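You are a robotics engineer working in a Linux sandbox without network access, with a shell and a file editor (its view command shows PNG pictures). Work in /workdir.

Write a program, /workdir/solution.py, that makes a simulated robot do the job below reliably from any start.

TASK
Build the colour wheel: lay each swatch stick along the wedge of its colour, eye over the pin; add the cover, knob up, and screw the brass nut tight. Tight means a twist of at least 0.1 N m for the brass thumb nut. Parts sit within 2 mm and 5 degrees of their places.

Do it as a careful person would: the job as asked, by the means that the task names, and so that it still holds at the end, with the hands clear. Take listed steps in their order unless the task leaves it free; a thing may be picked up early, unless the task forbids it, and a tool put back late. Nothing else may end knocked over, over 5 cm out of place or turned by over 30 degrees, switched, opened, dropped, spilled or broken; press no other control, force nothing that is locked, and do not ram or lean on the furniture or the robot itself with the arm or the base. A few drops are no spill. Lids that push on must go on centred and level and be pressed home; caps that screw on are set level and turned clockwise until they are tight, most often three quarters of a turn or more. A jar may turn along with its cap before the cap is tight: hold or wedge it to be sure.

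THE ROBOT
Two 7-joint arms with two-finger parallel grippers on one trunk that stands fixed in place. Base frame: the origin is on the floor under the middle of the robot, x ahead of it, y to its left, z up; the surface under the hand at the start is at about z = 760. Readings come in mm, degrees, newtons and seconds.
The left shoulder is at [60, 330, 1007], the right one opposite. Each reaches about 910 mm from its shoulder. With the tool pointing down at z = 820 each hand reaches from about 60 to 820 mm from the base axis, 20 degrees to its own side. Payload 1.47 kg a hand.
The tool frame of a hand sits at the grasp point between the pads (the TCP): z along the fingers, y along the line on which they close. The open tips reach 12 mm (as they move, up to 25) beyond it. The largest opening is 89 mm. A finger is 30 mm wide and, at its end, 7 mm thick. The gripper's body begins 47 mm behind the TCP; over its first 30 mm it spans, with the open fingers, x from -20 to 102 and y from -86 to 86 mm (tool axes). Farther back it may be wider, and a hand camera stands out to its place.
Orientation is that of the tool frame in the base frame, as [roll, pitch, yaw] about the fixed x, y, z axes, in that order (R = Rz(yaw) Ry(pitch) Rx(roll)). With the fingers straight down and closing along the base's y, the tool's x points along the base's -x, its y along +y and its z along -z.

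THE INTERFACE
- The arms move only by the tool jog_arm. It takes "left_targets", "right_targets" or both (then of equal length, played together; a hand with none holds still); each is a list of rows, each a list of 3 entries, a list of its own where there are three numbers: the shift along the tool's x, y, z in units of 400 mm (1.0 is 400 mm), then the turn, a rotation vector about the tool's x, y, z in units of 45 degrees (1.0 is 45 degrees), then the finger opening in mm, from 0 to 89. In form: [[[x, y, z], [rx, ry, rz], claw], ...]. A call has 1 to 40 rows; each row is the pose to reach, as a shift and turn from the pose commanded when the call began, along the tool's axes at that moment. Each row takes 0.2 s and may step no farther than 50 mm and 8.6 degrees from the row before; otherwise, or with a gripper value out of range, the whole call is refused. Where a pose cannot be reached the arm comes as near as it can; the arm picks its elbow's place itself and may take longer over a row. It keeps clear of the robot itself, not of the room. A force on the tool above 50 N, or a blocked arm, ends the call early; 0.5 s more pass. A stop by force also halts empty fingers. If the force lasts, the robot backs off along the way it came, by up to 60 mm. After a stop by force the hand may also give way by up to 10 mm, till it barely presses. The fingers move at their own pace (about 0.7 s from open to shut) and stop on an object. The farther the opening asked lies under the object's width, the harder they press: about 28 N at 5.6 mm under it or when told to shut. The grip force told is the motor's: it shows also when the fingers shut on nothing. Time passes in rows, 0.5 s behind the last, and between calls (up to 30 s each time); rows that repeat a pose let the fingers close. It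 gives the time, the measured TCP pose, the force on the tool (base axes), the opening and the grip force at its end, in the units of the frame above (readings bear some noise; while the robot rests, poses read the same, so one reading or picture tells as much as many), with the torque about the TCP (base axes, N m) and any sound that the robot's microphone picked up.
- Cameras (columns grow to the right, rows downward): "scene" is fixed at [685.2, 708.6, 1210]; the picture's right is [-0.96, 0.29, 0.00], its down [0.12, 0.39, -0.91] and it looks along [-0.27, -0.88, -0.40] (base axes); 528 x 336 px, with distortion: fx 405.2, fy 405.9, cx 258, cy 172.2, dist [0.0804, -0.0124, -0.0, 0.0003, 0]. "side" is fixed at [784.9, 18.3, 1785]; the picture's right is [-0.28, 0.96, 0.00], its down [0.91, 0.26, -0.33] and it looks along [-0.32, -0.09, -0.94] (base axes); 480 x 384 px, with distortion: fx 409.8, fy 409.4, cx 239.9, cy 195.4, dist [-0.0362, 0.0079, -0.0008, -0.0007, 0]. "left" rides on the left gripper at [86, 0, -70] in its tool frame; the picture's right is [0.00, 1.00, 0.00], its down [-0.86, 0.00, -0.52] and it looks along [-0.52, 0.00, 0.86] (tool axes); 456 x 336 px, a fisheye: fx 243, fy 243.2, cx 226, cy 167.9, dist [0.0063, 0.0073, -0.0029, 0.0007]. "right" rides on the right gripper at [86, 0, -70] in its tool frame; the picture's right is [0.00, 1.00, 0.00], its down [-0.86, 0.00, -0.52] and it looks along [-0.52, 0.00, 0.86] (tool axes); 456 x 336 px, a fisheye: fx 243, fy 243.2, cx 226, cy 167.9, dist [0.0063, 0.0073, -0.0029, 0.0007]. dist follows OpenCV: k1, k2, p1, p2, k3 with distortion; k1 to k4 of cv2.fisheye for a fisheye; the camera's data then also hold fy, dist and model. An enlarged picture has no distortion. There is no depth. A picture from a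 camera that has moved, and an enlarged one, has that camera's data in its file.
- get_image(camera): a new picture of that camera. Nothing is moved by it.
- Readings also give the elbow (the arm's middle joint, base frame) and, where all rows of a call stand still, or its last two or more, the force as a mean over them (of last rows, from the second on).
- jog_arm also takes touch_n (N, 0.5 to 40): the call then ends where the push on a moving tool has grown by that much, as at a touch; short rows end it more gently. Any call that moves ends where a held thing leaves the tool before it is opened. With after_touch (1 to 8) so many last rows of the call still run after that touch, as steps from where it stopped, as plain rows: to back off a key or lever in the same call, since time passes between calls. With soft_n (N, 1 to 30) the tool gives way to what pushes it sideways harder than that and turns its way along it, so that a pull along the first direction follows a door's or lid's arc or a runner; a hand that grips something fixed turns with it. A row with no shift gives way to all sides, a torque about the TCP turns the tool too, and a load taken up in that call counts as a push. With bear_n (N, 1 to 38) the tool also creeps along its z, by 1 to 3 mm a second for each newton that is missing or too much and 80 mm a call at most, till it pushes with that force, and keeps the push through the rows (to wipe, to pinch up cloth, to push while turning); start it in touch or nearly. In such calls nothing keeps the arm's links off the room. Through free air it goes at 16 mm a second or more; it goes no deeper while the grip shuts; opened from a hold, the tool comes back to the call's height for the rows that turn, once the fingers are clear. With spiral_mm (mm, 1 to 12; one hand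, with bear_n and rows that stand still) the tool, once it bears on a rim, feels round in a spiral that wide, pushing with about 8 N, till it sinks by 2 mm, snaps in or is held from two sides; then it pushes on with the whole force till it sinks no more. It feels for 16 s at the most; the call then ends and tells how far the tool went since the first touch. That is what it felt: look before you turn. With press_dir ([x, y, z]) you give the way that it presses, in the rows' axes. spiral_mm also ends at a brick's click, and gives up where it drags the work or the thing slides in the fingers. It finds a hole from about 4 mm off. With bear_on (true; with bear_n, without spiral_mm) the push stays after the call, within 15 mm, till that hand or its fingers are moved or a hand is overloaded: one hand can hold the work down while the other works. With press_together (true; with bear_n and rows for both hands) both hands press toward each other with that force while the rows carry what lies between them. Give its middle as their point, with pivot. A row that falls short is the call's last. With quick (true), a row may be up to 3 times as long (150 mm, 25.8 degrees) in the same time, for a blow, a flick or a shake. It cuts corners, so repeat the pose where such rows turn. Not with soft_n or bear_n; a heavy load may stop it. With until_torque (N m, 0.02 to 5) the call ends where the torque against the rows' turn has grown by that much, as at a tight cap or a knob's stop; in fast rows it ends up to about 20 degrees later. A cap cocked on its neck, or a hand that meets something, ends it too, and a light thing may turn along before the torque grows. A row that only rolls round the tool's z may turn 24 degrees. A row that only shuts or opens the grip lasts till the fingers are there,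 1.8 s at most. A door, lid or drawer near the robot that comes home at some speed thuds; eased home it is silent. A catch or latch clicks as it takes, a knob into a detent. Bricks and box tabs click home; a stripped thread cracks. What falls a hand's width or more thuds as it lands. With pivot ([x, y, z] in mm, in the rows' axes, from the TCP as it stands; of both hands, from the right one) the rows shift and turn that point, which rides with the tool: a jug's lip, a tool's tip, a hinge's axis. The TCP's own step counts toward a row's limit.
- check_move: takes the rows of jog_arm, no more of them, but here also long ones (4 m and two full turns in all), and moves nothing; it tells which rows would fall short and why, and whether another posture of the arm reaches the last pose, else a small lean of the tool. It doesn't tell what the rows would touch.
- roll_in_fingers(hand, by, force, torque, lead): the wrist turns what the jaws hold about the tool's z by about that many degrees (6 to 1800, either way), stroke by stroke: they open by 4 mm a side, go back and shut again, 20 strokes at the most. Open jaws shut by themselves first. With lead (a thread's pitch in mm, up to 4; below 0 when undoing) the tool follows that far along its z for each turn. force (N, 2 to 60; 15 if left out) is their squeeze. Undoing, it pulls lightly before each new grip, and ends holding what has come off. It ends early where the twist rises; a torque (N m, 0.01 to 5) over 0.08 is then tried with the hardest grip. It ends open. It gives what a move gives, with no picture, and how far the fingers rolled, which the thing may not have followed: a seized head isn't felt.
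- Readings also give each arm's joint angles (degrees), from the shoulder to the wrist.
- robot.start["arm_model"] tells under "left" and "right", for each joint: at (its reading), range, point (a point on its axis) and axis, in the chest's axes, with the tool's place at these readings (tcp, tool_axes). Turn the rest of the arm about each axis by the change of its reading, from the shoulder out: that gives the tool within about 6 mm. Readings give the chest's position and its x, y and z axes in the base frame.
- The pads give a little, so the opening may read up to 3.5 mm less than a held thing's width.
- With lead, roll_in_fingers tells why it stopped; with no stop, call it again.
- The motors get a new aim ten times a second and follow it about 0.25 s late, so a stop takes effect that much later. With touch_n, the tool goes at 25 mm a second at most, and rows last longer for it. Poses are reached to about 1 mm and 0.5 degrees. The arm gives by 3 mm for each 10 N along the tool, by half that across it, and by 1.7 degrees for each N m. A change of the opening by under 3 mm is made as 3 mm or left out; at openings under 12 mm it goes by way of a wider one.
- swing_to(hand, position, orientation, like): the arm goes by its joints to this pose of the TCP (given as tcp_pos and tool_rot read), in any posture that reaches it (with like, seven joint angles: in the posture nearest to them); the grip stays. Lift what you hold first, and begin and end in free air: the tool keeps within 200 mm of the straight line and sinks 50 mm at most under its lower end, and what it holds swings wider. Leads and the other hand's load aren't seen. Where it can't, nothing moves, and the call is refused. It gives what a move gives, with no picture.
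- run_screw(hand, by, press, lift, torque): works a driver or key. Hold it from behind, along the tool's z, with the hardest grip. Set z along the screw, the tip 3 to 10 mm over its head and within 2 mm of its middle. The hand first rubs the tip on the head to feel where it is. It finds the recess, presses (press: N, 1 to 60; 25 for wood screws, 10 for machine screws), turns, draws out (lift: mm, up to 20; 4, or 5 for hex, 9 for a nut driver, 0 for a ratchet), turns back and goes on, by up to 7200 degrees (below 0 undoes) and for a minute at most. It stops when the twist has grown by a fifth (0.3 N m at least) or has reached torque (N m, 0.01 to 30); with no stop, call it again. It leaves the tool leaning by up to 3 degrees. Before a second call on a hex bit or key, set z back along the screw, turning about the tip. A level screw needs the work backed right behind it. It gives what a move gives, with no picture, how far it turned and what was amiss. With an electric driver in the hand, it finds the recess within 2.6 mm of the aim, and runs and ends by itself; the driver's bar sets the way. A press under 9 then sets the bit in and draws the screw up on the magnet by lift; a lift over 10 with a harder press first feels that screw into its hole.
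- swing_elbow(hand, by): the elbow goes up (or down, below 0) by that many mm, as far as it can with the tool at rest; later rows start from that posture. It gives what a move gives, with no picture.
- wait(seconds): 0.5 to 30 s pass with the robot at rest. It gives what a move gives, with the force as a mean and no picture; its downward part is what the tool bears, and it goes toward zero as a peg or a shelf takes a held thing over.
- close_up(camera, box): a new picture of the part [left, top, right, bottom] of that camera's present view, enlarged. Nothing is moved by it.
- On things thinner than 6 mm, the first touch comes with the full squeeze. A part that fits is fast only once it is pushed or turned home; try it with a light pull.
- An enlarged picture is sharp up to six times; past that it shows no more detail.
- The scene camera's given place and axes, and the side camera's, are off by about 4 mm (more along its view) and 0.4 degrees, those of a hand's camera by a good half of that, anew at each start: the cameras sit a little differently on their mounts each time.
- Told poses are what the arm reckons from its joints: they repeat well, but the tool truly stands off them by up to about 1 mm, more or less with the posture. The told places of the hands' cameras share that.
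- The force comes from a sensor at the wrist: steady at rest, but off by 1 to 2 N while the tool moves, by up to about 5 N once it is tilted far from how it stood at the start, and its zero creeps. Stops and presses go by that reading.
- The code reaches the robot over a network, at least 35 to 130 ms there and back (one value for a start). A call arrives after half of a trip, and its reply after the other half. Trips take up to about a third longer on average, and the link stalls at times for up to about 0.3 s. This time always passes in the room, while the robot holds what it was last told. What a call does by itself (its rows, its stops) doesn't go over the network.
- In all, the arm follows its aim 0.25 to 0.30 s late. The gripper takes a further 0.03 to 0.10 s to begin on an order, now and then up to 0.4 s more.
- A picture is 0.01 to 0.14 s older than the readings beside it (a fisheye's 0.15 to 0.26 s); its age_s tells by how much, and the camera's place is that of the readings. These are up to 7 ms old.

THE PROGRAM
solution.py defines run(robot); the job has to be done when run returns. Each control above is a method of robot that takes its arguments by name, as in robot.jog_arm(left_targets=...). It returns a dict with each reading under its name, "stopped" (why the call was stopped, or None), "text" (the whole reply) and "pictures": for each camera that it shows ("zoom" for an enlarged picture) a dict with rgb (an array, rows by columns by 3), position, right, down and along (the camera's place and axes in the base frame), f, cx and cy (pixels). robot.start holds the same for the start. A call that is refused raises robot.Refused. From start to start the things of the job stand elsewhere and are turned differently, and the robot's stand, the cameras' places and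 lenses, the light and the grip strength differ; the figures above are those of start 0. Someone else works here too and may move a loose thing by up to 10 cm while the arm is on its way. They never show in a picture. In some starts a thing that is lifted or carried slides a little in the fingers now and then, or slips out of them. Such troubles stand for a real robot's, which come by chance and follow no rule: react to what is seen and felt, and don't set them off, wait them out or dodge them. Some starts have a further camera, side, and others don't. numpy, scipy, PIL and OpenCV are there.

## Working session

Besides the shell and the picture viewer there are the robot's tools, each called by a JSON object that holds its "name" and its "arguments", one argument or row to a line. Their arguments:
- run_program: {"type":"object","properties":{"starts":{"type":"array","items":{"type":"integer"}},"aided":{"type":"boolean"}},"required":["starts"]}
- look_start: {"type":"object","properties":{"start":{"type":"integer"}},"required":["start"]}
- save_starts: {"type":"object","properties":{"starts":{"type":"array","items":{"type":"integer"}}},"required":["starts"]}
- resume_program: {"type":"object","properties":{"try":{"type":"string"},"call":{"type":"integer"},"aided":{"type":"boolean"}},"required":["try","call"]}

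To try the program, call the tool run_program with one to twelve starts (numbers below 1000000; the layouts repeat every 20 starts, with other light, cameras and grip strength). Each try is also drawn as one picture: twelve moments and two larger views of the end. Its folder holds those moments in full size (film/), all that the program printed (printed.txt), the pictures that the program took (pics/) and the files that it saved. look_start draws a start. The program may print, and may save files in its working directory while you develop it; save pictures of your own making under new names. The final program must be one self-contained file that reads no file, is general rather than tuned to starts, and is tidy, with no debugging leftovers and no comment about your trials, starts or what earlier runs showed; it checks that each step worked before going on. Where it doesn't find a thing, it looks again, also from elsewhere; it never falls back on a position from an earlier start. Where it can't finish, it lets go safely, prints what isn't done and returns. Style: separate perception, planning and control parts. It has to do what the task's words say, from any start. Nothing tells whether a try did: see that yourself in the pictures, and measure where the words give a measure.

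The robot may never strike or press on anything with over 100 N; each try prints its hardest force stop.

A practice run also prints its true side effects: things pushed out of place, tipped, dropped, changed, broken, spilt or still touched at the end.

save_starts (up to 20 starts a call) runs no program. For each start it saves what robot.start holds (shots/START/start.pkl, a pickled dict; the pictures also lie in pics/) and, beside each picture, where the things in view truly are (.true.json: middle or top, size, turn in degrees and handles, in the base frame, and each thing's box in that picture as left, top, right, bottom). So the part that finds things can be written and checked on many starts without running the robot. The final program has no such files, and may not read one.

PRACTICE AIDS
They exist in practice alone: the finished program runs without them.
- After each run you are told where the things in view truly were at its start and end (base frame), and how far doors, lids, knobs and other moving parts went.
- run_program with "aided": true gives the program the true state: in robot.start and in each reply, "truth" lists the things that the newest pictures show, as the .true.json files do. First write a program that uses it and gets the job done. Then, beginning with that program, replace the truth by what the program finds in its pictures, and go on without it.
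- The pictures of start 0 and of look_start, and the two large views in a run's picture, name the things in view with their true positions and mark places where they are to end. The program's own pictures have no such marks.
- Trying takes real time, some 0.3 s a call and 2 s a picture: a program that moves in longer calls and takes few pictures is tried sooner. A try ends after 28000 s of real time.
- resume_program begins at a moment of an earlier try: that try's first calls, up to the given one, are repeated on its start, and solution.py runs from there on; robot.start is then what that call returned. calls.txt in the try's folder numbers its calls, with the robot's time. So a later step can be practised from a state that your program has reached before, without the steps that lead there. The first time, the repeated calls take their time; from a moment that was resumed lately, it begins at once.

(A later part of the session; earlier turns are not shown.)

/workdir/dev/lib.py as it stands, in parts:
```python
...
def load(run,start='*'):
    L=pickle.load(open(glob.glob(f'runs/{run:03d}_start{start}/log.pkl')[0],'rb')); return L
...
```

```bash
cd /workdir; for s in 0 4 8; do echo == $s; grep -E 'SETBACK|INJECT|put_aside|search_f|take stick|truth odd|lower left|grip |sticks [0-9]' runs/019_start$s/trace.txt | grep -v practice | awk '/take stick/{if(t)print t; t=$0; n=0; next} /lower left|grip /{if(t&&n<2){t=t" |"$1" "$2" "$3; n++}; next} {if(t){print t; t=""}; print}' | grep -v 'lean 15/1[456] facing -1.0 open 28 tip .55.6' | sed -E "s/'(base|cover|nut)': \([^)]*\),? ?//g; s/\.0([],])/\1/g; s/sticks ([0-9]+ [A-Za-z]+).*/sticks \1/; s/\['work_on.*//" | uniq | cut -c1-190 | head -42; done
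```

```text
== 0
   sticks 12 True
   truth odd {}
   INJECT drop stick 4 9 [ 480.45 -184.1   836.32]
   sticks 12 True
   truth odd {'yellow': ([538, -219, 762], 179, 180), }
   INJECT drop stick 1 9 [538.32  24.97 837.2 ]
   sticks 11 True
   truth odd {'yellow': ([538, -219, 762], 179, 180), 'green': ([576, 81, 778], 137, 14), }
#132 take stick left lean 6/6 facing -1.0 open 28 tip [57.1 -0.  -0.8] |lower left 0.1 |grip 0.0 F
   SETBACK the stick is not in the fingers ['lay_stick', '_take', 'take', 'check_grip']
   sticks 10 True
   truth odd {'yellow': ([541, -207, 762], -173, 180), 'green': ([576, 81, 778], 137, 14), }
#170 take stick left lean 18/18 facing -1.0 open 20 tip [47.8  0.   2.1] |lower left 0.54 |grip 15.0 F
   INJECT drop stick 2 6 [ 476.84 -148.34  838.12]
   sticks 9 False
#208 search_further 
   sticks 9 False
   truth odd {'yellow': ([538, -200, 767], 157, 90), 'green': ([576, 81, 778], 137, 14), }
   INJECT drop stick 9 17 [ 550.66 -247.97  836.91]
   sticks 7 False
#330 search_further 
   sticks 7 False
   truth odd {'yellow': ([538, -198, 767], 161, 90), 'green': ([576, 81, 778], 137, 14), 'brown': ([552, -214, 762], 167, 180), }
#375 put_aside stick 18 ['right']
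#376 take stick right lean 6/6 facing -1.0 open 28 tip [ 0.1 -0.  -0.8] |lower left 0.47 |grip 0.0 F
   SETBACK the stick is not in the fingers ['put_aside', '_take', 'take', 'check_grip']
   sticks 8 True
   truth odd {'yellow': ([531, -198, 762], 174, 0), 'green': ([576, 81, 778], 137, 14), 'brown': ([549, -221, 762], 172, 180), }
#410 put_aside stick 0 ['right']
   SETBACK no hand can take the stick from where it lies ['_run_code', 'lay_sticks', 'work_on_sticks', 'put_aside']
   sticks 8 True
   truth odd {'yellow': ([531, -198, 762], 174, 0), 'green': ([576, 81, 778], 137, 14), 'brown': ([549, -221, 762], 172, 180), }
#440 put_aside stick 0 ['right']
   SETBACK no hand can take the stick from where it lies ['_run_code', 'lay_sticks', 'work_on_sticks', 'put_aside']
   sticks 8 True
   truth odd {'yellow': ([531, -198, 762], 174, 0), 'green': ([576, 81, 778], 137, 14), 'brown': ([549, -221, 762], 172, 180), }
#470 put_aside stick 0 ['right']
   SETBACK no hand can take the stick from where it lies ['_run_code', 'lay_sticks', 'work_on_sticks', 'put_aside']
   sticks 8 True
   truth odd {'yellow': ([531, -198, 762], 174, 0), 'green': ([576, 81, 778], 137, 14), 'brown': ([549, -221, 762], 172, 180), }
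#502 put_aside stick 0 ['right']
   SETBACK no hand can take the stick from where it lies ['_run_code', 'lay_sticks', 'work_on_sticks', 'put_aside']
== 4
   sticks 12 True
   truth odd {}
   INJECT drop stick 9 9 [ 612.16 -216.35  837.32]
   sticks 11 False
#46 search_further 
   sticks 11 False
   truth odd {'brown': ([685, -291, 7], 167, 90), }
   INJECT drop stick 1 11 [ 663.04 -474.33  837.1 ]
   sticks 11 False
#113 search_further 
   sticks 11 False
   truth odd {'grey': ([658, -507, 770], 102, 180), 'brown': ([685, -291, 7], 167, 90), }
#163 take stick right lean 22/22 facing -0.9 open 28 tip [55.6  0.  -1.2] |lower left -0.28 |grip 14.8 F
   INJECT drop stick 8 14 [ 642.16 -172.75  838.01]
   sticks 11 False
#201 search_further 
   sticks 11 False
   truth odd {'grey': ([658, -507, 770], 102, 180), 'black': ([689, -140, 762], -164, 180), 'brown': ([685, -291, 7], 167, 90), }
#244 put_aside stick 0 ['right']
   SETBACK no hand can take the stick from where it lies ['_run_code', 'lay_sticks', 'work_on_sticks', 'put_aside']
   sticks 11 False
#274 search_further 
   sticks 11 False
   truth odd {'grey': ([658, -507, 770], 102, 180), 'black': ([689, -140, 762], -164, 180), 'brown': ([685, -291, 7], 167, 90), }
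#319 put_aside stick 0 ['right']
   SETBACK no hand can take the stick from where it lies ['_run_code', 'lay_sticks', 'work_on_sticks', 'put_aside']
== 8
   sticks 12 True
   truth odd {}
   SETBACK the right arm was stopped: stopped in row 4 (right hand): the held thing left the tool; the commanded pose is now the measured one ['lay_stick', '_take', 'take', 'go']
   sticks 11 True
   truth odd {}
   INJECT drop stick 2 7 [634.4  -21.91 836.86]
   sticks 9 True
   truth odd {'green': ([573, 90, 762], -135, 0), }
#124 take stick left lean 5/6 facing -1.0 open 28 tip [57.1  0.  -0.8] |lower left 1.08 |grip 0.0 F
   SETBACK the stick is not in the fingers ['lay_stick', '_take', 'take', 'check_grip']
   sticks 9 True
   truth odd {'green': ([582, 83, 766], -140, 8), }
#156 take stick left lean 18/25 facing -1.0 open 28 tip [46.5  0.   2.7] |lower left 0.15 |grip 14.8 F
   INJECT drop stick 10 13 [645.   -87.   838.94]
   sticks 9 True
   truth odd {'green': ([644, -49, 762], 162, 180), }
#190 take stick right lean -0/0 facing -1.0 open 28 tip [61.   0.  -4.4] |lower left 2.45 |grip 14.8 F
   INJECT drop stick 1 8 [632.55 -35.83 837.26]
   sticks 6 True
   truth odd {'green': ([739, -177, 782], -50, 180), 'pink': ([712, -28, 762], -153, 180), }
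#274 put_aside stick 2 ['right']
#275 take stick right lean 11/12 facing -1.0 open 28 tip [-7.1 -0.   0.6] |lower left 7.68
   SETBACK the fingers met something beside the stick 
   sticks 6 True
   truth odd {'green': ([739, -177, 782], -50, 180), 'pink': ([712, -28, 762], -153, 180), }
#298 put_aside stick 2 ['right']
#299 take stick right lean 17/18 facing -1.0 open 28 tip [-9.2 -0.   2.1] |lower left 7.65
   SETBACK the fingers met something beside the stick 
   sticks 6 True
   truth odd {'green': ([739, -177, 782], -50, 180), 'pink': ([712, -28, 762], -153, 180), }
#322 put_aside stick 2 ['right']
#323 take stick right lean 11/12 facing -1.0 open 28 tip [-7.1  0.   0.6] |lower left 8.32
   SETBACK the fingers met something beside the stick 
   sticks 6 True
   truth odd {'green': ([739, -177, 782], -50, 180), 'pink': ([712, -28, 762], -153, 180), }
#346 put_aside stick 2 ['right']
#347 take stick right lean 17/18 facing -1.0 open 28 tip [-9.2 -0.   2.1] |lower left 7.9
   SETBACK the fingers met something beside the stick 
   sticks 6 True
   truth odd {'green': ([739, -177, 782], -50, 180), 'pink': ([712, -28, 762], -153, 180), }
#370 put_aside stick 2 ['right']
#371 take stick right lean 11/12 facing -1.0 open 28 tip [-7.1  0.   0.6] |lower left 7.79
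```

```bash
cd /workdir; grep -n -A200 -m1 'add_cover' runs/019_start15/trace.txt | grep -v -E 'wheel (sup|NONE)|held sup|take_stock|inspect_wheel|let_go|hand ' | cut -c1-210 | head -75; python - <<'E'
import pickle
s=pickle.load(open('shots/0/start.pkl','rb'))
print([j['range'] for j in s['arm_model']['right']['joints']] if 'joints' in s['arm_model']['right'] else s['arm_model']['right'].keys())
E
```

```text
513:#660 add_cover 
514-     v211 cover sup 0.98 96 [592.1   63.86 768.13] yaw -29.99 tilt 0.35
515-     v211+ cover sup 0.86 192 [591.98  63.85 768.3 ] yaw -60.05 tilt 0.45
516-#667 take cover left lean -0/1 facing 0.9 open 44 tip [-0.  -0.   8.4]
517-     lower left -0.55 F [-0.1 -0.5 -0.7]
518-     grip 28.1 F [-0.1 -0.8 -0.2]
519-     grip 0.0 F [-0.3 -0.5 -0.8]
520-   INJECT drop cover 8 8 [532.97 -89.9  833.77]
521-   SETBACK dropped for practice ['add_cover', 'set_on_post', 'fetch_round', '_carry']
523-     grip 0.0 F [-0.3 -0.7 -0.7]
530-     v218 height cover None
532-     v219 height cover None
533-   inspected: missing [] False False
534-   truth odd {'base': ([534.0, -89.0, 787.0], -89.0, 0), 'teal': ([507.0, -140.0, 782.0], -119.0, 180), 'cover': ([511.0, -101.0, 807.0], -104.0, 27), 'nut': ([612.0, -304.0, 772.0], -24.0, 32)}
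537-     v221 height cover None
539-     v222 height cover None
540-   inspected: missing [] False False
541-#696 add_cover 
542-     v223 cover NONE
543-     v224 cover NONE
544-     v225 cover NONE
545-     v226 cover NONE
551-     v231 height cover None
553-     v232 height cover None
554-   inspected: missing [] False False
555-   truth odd {'base': ([534.0, -89.0, 787.0], -89.0, 0), 'teal': ([507.0, -140.0, 782.0], -119.0, 180), 'cover': ([511.0, -101.0, 807.0], -104.0, 27), 'nut': ([612.0, -304.0, 772.0], -24.0, 32)}
556-     v234 cover NONE
557-     v235 cover NONE
558-     v236 cover NONE
559-     v237 cover NONE
560-#728 search_further 
561-#735 unwind 
562-#739 unwind 
563-#743 unwind 
564-#760 unwind 
565-     v251 cover NONE
566-     v252 cover sup 0.86 96 [515.38 -98.5  798.6 ] yaw -121.52 tilt 27.67
567-     v252+ cover sup 0.79 192 [515.41 -98.32 798.13] yaw 150.07 tilt 27.45
568-#771 take cover right lean -0/27 facing 1.0 open 44 tip [ 0.  -0.   8.4]
569-     lower left 0.48 F [ 1.1 -0.2  0.2]
570-     grip 28.1 F [ 1.  -0.3  0.3]
575-     lower left 1.25 F [ 0.8 -0.2  2.5]
577-     v257 height cover 3.29
578-#782 add_nut 
579-     v258 nut sup 0.87 108 [ 609.06 -302.82  768.38] yaw -30.24 tilt 32.32
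580-     v258+ nut sup 0.8 216 [ 609.26 -302.48  766.91] yaw -30.21 tilt 31.77
581-#788 take nut right lean 30/-2 facing -0.9 open 38 tip [-5.1 -0.   5.7]
582-     lower left -0.91 F [ 1.5 -0.4  0.1]
583-     grip 25.5 F [ 1.7 -0.5  0.1]
584-     grip 0.0 F [ 1.4 -0.5  0.2]
585-   INJECT drop nut 4 10 [ 561.77 -166.96  837.46]
586-   SETBACK dropped for practice ['add_nut', 'set_on_post', 'fetch_round', '_carry']
588-     grip 0.0 F [ 1.5 -0.5  0.2]
595-     v265 height nut None
596-     v265 height cover 2.78
598-     v266 height nut None
599-   inspected: missing [] True False
600-   truth odd {'base': ([534.0, -89.0, 787.0], -89.0, 0), 'teal': ([507.0, -140.0, 782.0], -119.0, 180), 'cover': ([535.0, -89.0, 793.0], -101.0, 0), 'nut': ([504.0, -202.0, 766.0], 179.0, 180)}
601-#814 add_cover 
602-#814 add_nut 
603-     v268 nut sup 0.57 96 [ 503.8  -199.49  759.47] yaw -118.53 tilt 6.6
604-#817 unwind 
605-     v268+ nut sup 0.65 192 [ 504.14 -200.71  757.48] yaw -150.3 tilt 0.51
606-#821 unwind 
607-#824 take nut right lean -0/-1 facing -0.9 open 38 tip [0.  0.  3.3]
608-     lower left -0.6 F [ 1.4 -0.5  0. ]
609-     grip 26.0 F [ 1.5 -0.6 -0.1]
614-     lower left 4.75 F [ 1.4 -0.9  0.1]
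619-     lower left -0.38 F [ 1.6 -0.5 -0.5]
621-     v275 height nut 22.99
622-#840 screw_nut 
624-     v276 height nut 22.99
625-     lower left -0.26 F [ 1.5 -0.5  0. ]
626-   #844 roll_in_fingers fingers rolled: 250.0 | strokes: 3
627-     grip 25.5 F [ 1.7 -0.5  0.4]
dict_keys(['at', 'range', 'point', 'axis', 'slides', 'tcp', 'tool_axes'])
```

```bash
cd /workdir && ls && wc -l src/*.py && cat dev/build.sh && ls dev
```

```text
dev
final.py
mont.py
old
pics
runs
shots
solution.py
src
start0
summ.py
tmp
   91 src/a_geometry.py
  233 src/b_models.py
  479 src/c_perception.py
  368 src/d_planning.py
  127 src/e_control.py
  599 src/f_job.py
 1897 total
#!/bin/bash
cd /workdir; cat src/[a-f]_*.py > final.py
if [ "$1" = final ]; then cp final.py solution.py; else cat final.py dev/trace.py $@ > solution.py; fi
python -m pyflakes final.py 2>/dev/null; python -c "import ast;ast.parse(open('solution.py').read())"; wc -l solution.py
base.py
build.sh
camlib.py
ctl.py
e1.py
ed.py
inj.py
lib.py
p1.py
p2.py
p3.py
p4.py
p5.py
p6.py
p7.py
p8.py
p9.py
sheet.py
shim.py
showlog.py
sum.sh
t1.py
t10.py
t11.py
t12.py
t13.py
t14.py
t15.py
t16.py
t17.py
t18.py
t19.py
t2.py
t3.py
t4.py
t5.py
t6.py
t7.py
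t8.py
t9.py
tile.py
trace.py
```

```bash
cd /workdir && cat src/a_geometry.py src/b_*.py
```

```text
"""Builds the colour wheel: twelve swatch sticks, the hub cover and the brass thumb nut.

Lengths are in mm and angles in degrees; poses are 4 x 4 matrices in the base frame.
"""
import functools
import itertools
from dataclasses import dataclass, field, replace

import cv2
import numpy as np
from scipy import ndimage
from scipy.optimize import linear_sum_assignment
from scipy.spatial.transform import Rotation


# ======================================================================================
# Geometry
# ======================================================================================

def make_pose(position=(0, 0, 0), rotation=None):
    pose = np.eye(4)
    pose[:3, 3] = position
    if rotation is not None:
        pose[:3, :3] = rotation
    return pose


def shift(x=0.0, y=0.0, z=0.0):
    return make_pose((x, y, z))


def turn(axis, angle):
    return make_pose(rotation=Rotation.from_euler(axis, angle, degrees=True).as_matrix())


def twist(vector):
    """Pose from a shift and a rotation vector."""
    return make_pose(vector[:3], Rotation.from_rotvec(vector[3:], degrees=True).as_matrix())


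def untwist(pose):
    return np.r_[pose[:3, 3], Rotation.from_matrix(pose[:3, :3]).as_rotvec(degrees=True)]


def inverse(pose):
    return make_pose(-pose[:3, :3].T @ pose[:3, 3], pose[:3, :3].T)


def apply(pose, points):
    return np.asarray(points, float) @ pose[:3, :3].T + pose[:3, 3]


def gap(a, b):
    """Distance and angle between two poses."""
    step = untwist(inverse(a) @ b)
    return np.linalg.norm(step[:3]), np.linalg.norm(step[3:])


def heading(vector):
    return np.degrees(np.arctan2(vector[1], vector[0]))


def direction(angle):
    angle = np.radians(angle)
    return np.stack([np.cos(angle), np.sin(angle), np.zeros_like(angle)], axis=-1)


def wrap(angle):
    return (angle + 180.0) % 360.0 - 180.0


def tilt_of(pose):
    return np.degrees(np.arccos(np.clip(pose[2, 2], -1, 1)))


def flat_pose(position, yaw):
    return make_pose(position) @ turn("z", yaw)


def levelled(pose):
    return flat_pose(pose[:3, 3], heading(pose[:3, 0]))


def turned_about(pose, point, rotation):
    """The pose after a rotation, given in its own axes, about a point in its own frame."""
    return pose @ shift(*point) @ rotation @ shift(*-np.asarray(point, float))


def tool_pose(position, yaw, lean=0.0):
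    """Tool pointing down with its camera toward yaw; lean swings the fingertips toward yaw."""
    return flat_pose(position, yaw) @ turn("y", -lean) @ turn("x", 180)


# ======================================================================================
# Models of the hand and the parts
# ======================================================================================

TABLE_Z, BOARD_Z, RAIL_Z = 760.0, 768.0, 776.0
SHOULDERS = {"left": np.array([60.0, 330.0, 1007.0]), "right": np.array([60.0, -330.0, 1007.0])}
CAMERA_MOUNT = shift(86, 0, -70) @ turn("y", -31.25) @ turn("z", 90)

# Wedge colours, clockwise as seen from above.
COLOURS = {
    "red": (190, 12, 15), "orange": (226, 112, 12), "yellow": (231, 203, 25),
    "green": (22, 137, 33), "teal": (8, 148, 160), "blue": (18, 67, 181),
    "purple": (100, 30, 156), "pink": (232, 138, 179), "white": (231, 237, 234),
    "grey": (128, 133, 137), "black": (15, 13, 11), "brown": (103, 58, 12),
}
IVORY = np.array([230.0, 228.0, 205.0])
WEDGE_ANGLE = {name: -30.0 * index for index, name in enumerate(COLOURS)}

# The wheel's frame lies on top of its plate, x along the red wedge.
PLATE_HEIGHT = 20.0
WHEEL_RADIUS = 67.5
PIN_CIRCLE = 24.0
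POST_HEIGHT = 33.0
HEADS_RADIUS = 96.0

# A stick's frame lies in the middle of its eye, x toward its head.
STICK_THICKNESS = 4.0
SHAFT_SIDE = [(5.5, 3.55), (20.0, 4.42), (44.5, 4.42)]
HEAD_SIDE = [(48.0, 6.4), (51.5, 7.2), (59.5, 7.35), (65.3, 6.55), (70.0, 4.25), (72.0, 1.0)]

# The frames of the cover and the nut lie in the middle of their undersides.
COVER_RADIUS, COVER_DISC, COVER_HEIGHT, KNOB_RADIUS = 32.0, 7.0, 19.0, 14.0
NUT_RADIUS, NUT_HEIGHT = 13.0, 13.0
NUT_FLIP = shift(z=NUT_HEIGHT) @ turn("x", 180)

# The nut's height over the plate where its thread takes and where it is home; twists in N m.
NUT_START, NUT_SEAT, NUT_PITCH = 28.0, STICK_THICKNESS + COVER_HEIGHT, 1.0
LEAST_TWIST, FIRM_TWIST = 0.115, 0.15


def fingertip_reach(opening):
    """How far the fingertips lie beyond the TCP."""
    return np.interp(opening, [0, 15, 26, 40, 60, 89], [24.5, 25.3, 25.3, 24.3, 21.2, 12.4])


def seat_of(wheel, colour):
    """Pose of a stick that lies in its place."""
    return wheel @ turn("z", WEDGE_ANGLE[colour]) @ shift(PIN_CIRCLE, 0, STICK_THICKNESS / 2)


@dataclass
class Edges:
    """Points on a part's visible edges, in its own frame.

    An edge runs along its tangent. Its step is the direction in which the colour changes
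    from its right side to its left side, as seen; it is zero where that is not known.
    """
    points: np.ndarray
    tangents: np.ndarray
    steps: np.ndarray

    @staticmethod
    def join(pieces):
        return Edges(*(np.vstack([getattr(piece, name) for piece in pieces])
                       for name in ("points", "tangents", "steps")))

    def only(self, keep):
        return Edges(self.points[keep], self.tangents[keep], self.steps[keep])

    def placed(self, pose):
        return Edges(apply(pose, self.points), self.tangents @ pose[:3, :3].T, self.steps)


def unit(vectors):
    vectors = np.asarray(vectors, float)
    return vectors / np.maximum(np.linalg.norm(vectors, axis=-1, keepdims=True), 1e-9)


def line_edge(corners, spacing, step=(0, 0, 0)):
    corners = np.asarray(corners, float)
    points, tangents = [], []
    for start, end in zip(corners, corners[1:]):
        count = max(1, int(round(np.linalg.norm(end - start) / spacing)))
        points += [start + (end - start) * (k + 0.5) / count for k in range(count)]
        tangents += [unit(end - start)] * count
    return Edges(np.array(points), np.array(tangents), np.tile(unit(step), (len(points), 1)))


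def arc_edge(radius, height, count, step=(0, 0, 0), span=(0, 360)):
    """An anticlockwise arc; seen from above, its left side is the inside."""
    angles = span[0] + (span[1] - span[0]) * (np.arange(count) + 0.5) / count
    return Edges(radius * direction(angles) + [0, 0, height], direction(angles + 90),
                 np.tile(unit(step), (count, 1)))


def hidden_by_cylinder(points, eye, radius, low, high):
    """Which points an upright cylinder round the origin hides from the eye."""
    hidden = np.zeros(len(points), bool)
    for height in np.linspace(low, high, 7):
        share = (height - points[:, 2]) / (eye[2] - points[:, 2])
        crossing = points + share[:, None] * (eye - points)
        hidden |= (share > 1e-6) & (np.hypot(crossing[:, 0], crossing[:, 1]) < radius)
    return hidden


def cylinder_outline(eye, radius, low, high, count, step=(0, 0, 0)):
    """Silhouette of an upright cylinder: far top rim, near bottom rim and both flanks."""
    top, bottom = arc_edge(radius, high, count, step), arc_edge(radius, low, count, step)
    near = top.points[:, :2] @ eye[:2] > radius ** 2
    pieces = [top.only(~near), bottom.only(near)]
    distance = np.hypot(eye[0], eye[1])
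    if (distance - radius) * (high - low) > 2.5 * (eye[2] - high):
        spread = np.degrees(np.arccos(radius / distance))
        for sign in (1, -1):
            foot = radius * direction(heading(eye) + sign * spread)
            ends = [foot + [0, 0, low], foot + [0, 0, high]][::sign]
            pieces.append(line_edge(ends, 2.0, step))
    return Edges.join(pieces)


def finger_edges(opening):
    """Silhouette of both fingers in the tool frame."""
    tip, inner, darker = fingertip_reach(opening), opening / 2, -np.ones(3)
    outline = [[(15.0, inner + 7.5, tip - 14.0), (15.0, inner + 7.5, tip - 2.0)],
               [(15.0, inner + 6.4, tip - 0.6), (15.0, inner + 3.0, tip - 0.6)],
               [(11.0, inner, tip - 1.2), (-10.0, inner, tip - 1.2)],
               [(-14.0, inner, tip - 6.0), (-14.0, inner, tip - 32.0)]]
    return Edges.join([line_edge(np.array(ends) * [1, sign, 1], spacing, sign * darker)
                       for sign in (1, -1) for ends, spacing in zip(outline, (0.7, 0.25, 1, 1))])


def build_wheel_edges():
    pieces = []
    for name, colour in COLOURS.items():
        step = np.array(colour) - IVORY
        if np.linalg.norm(step) < 60:
            continue
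        sides = [[radius * direction(angle) for radius in radii]
                 for angle, radii in ((-13.97, (33.0, 64.0)), (13.97, (64.0, 33.0)))]
        wedge = [line_edge(side, 3.0, step) for side in sides]
        for span in ((-13, -8), (8, 13)):
            wedge += [arc_edge(66.2, 0, 2, step, span), arc_edge(30.0, 0, 1, -step, np.add(span, np.sign(span)))]
        pieces.append(Edges.join(wedge).placed(turn("z", WEDGE_ANGLE[name])))
    return Edges.join(pieces)


WHEEL_EDGES = build_wheel_edges()


def wheel_edges(eye):
    return WHEEL_EDGES


def build_stick_edges():
    """The outline of a stick's upper face, its eye and the line where its head begins."""
    pieces = [arc_edge(5.38, 1.6, 20, span=(50, 310)), arc_edge(3.05, 2.0, 14, (-1, -1, -1)),
              line_edge([(45.7, -4, 2), (45.7, 4, 2)], 1.3)]
    for side in (SHAFT_SIDE, HEAD_SIDE):
        corners = np.c_[np.array(side), np.full(len(side), 1.6)]
        pieces += [line_edge(corners[::-1], 2.0), line_edge(corners * [1, -1, 1], 2.0)]
    return Edges.join(pieces)


STICK_EDGES = build_stick_edges()


def stick_edges(eye):
    return STICK_EDGES


def covered_stick_edges(eye):
    return STICK_EDGES.only(STICK_EDGES.points[:, 0] > 16)


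def cover_edges(eye):
    rim = cylinder_outline(eye, COVER_RADIUS, 0.6, COVER_DISC - 0.6, 72)
    rim = rim.only(~hidden_by_cylinder(rim.points, eye, KNOB_RADIUS + 0.5, COVER_DISC, COVER_HEIGHT))
    return Edges.join([rim, arc_edge(3.3, COVER_HEIGHT, 24, (-1, -1, -1))])


def nut_edges(eye):
    """The nut is alike on both faces; seen edge on, it shows neither."""
    if eye[2] < NUT_HEIGHT / 2:
        return nut_edges(apply(NUT_FLIP, eye)).placed(NUT_FLIP)
    body = cylinder_outline(eye, NUT_RADIUS - 0.3, 1.0, NUT_HEIGHT - 1.0, 36)
    face = arc_edge(12.0, NUT_HEIGHT, 36)
    if shows_face(eye, NUT_HEIGHT, 15):
        return Edges.join([body, face, arc_edge(3.8, NUT_HEIGHT, 24, (-1, -1, -1))])
    rims = Edges.join([face, arc_edge(12.0, 0, 36)])
    return Edges.join([body.only(body.tangents[:, 2] != 0), rims.only(rims.points[:, :2] @ eye[:2] > 0)])


def shows_face(eye, height, angle):
    """Whether the eye stands more than this angle above a level face round the z axis."""
    return eye[2] - height > np.tan(np.radians(angle)) * np.hypot(eye[0], eye[1])


def patch(xs, ys, height):
    return np.array([(x, y, height) for x in xs for y in ys], float)


def disc(radius, height):
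    rings = np.linspace(radius, 1, int(radius / 4) + 2)
    return np.vstack([arc_edge(ring, height, int(2 * ring) + 2).points for ring in rings])


# Points on the tops of things, in their own frames, which the fingers have to keep clear of.
STICK_TOP = np.vstack([patch(range(-5, 48, 3), (-4.5, 0, 4.5), 2), patch(range(48, 73, 3), (-7, 0, 7), 2)])
RAILS_TOP = patch((12, 15, 18, 44.5, 47.5, 50.5), range(-21, 22, 3), -2)
COVER_TOP = np.vstack([disc(COVER_RADIUS, COVER_DISC), disc(KNOB_RADIUS, COVER_HEIGHT)])
PIN_AND_GUIDES = np.vstack([patch((-1.5, 1.5), (-1.5, 1.5), 6), patch((31, 34.5, 38), (-8, -6, 6, 8), 2.5)])
WHEEL_TOP = np.vstack([disc(WHEEL_RADIUS, 0), disc(3, POST_HEIGHT)]
                      + [apply(seat_of(np.eye(4), colour), PIN_AND_GUIDES) for colour in COLOURS])


@dataclass(frozen=True)
class Kind:
    """What the program knows about a kind of loose part."""
    name: str
    edges: object
    middle: tuple
    underside: float
    radius: float
    width: float
    least_width: float
    opening: float


STICK = Kind("stick", stick_edges, (33, 0, 0), underside=-2, radius=39, width=15.0, least_width=7, opening=28)
COVER = Kind("cover", cover_edges, (0, 0, 9.5), underside=0, radius=33, width=27.5, least_width=24, opening=44)
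NUT = Kind("nut", nut_edges, (0, 0, 6.5), underside=0, radius=15, width=25.5, least_width=22, opening=38)
```

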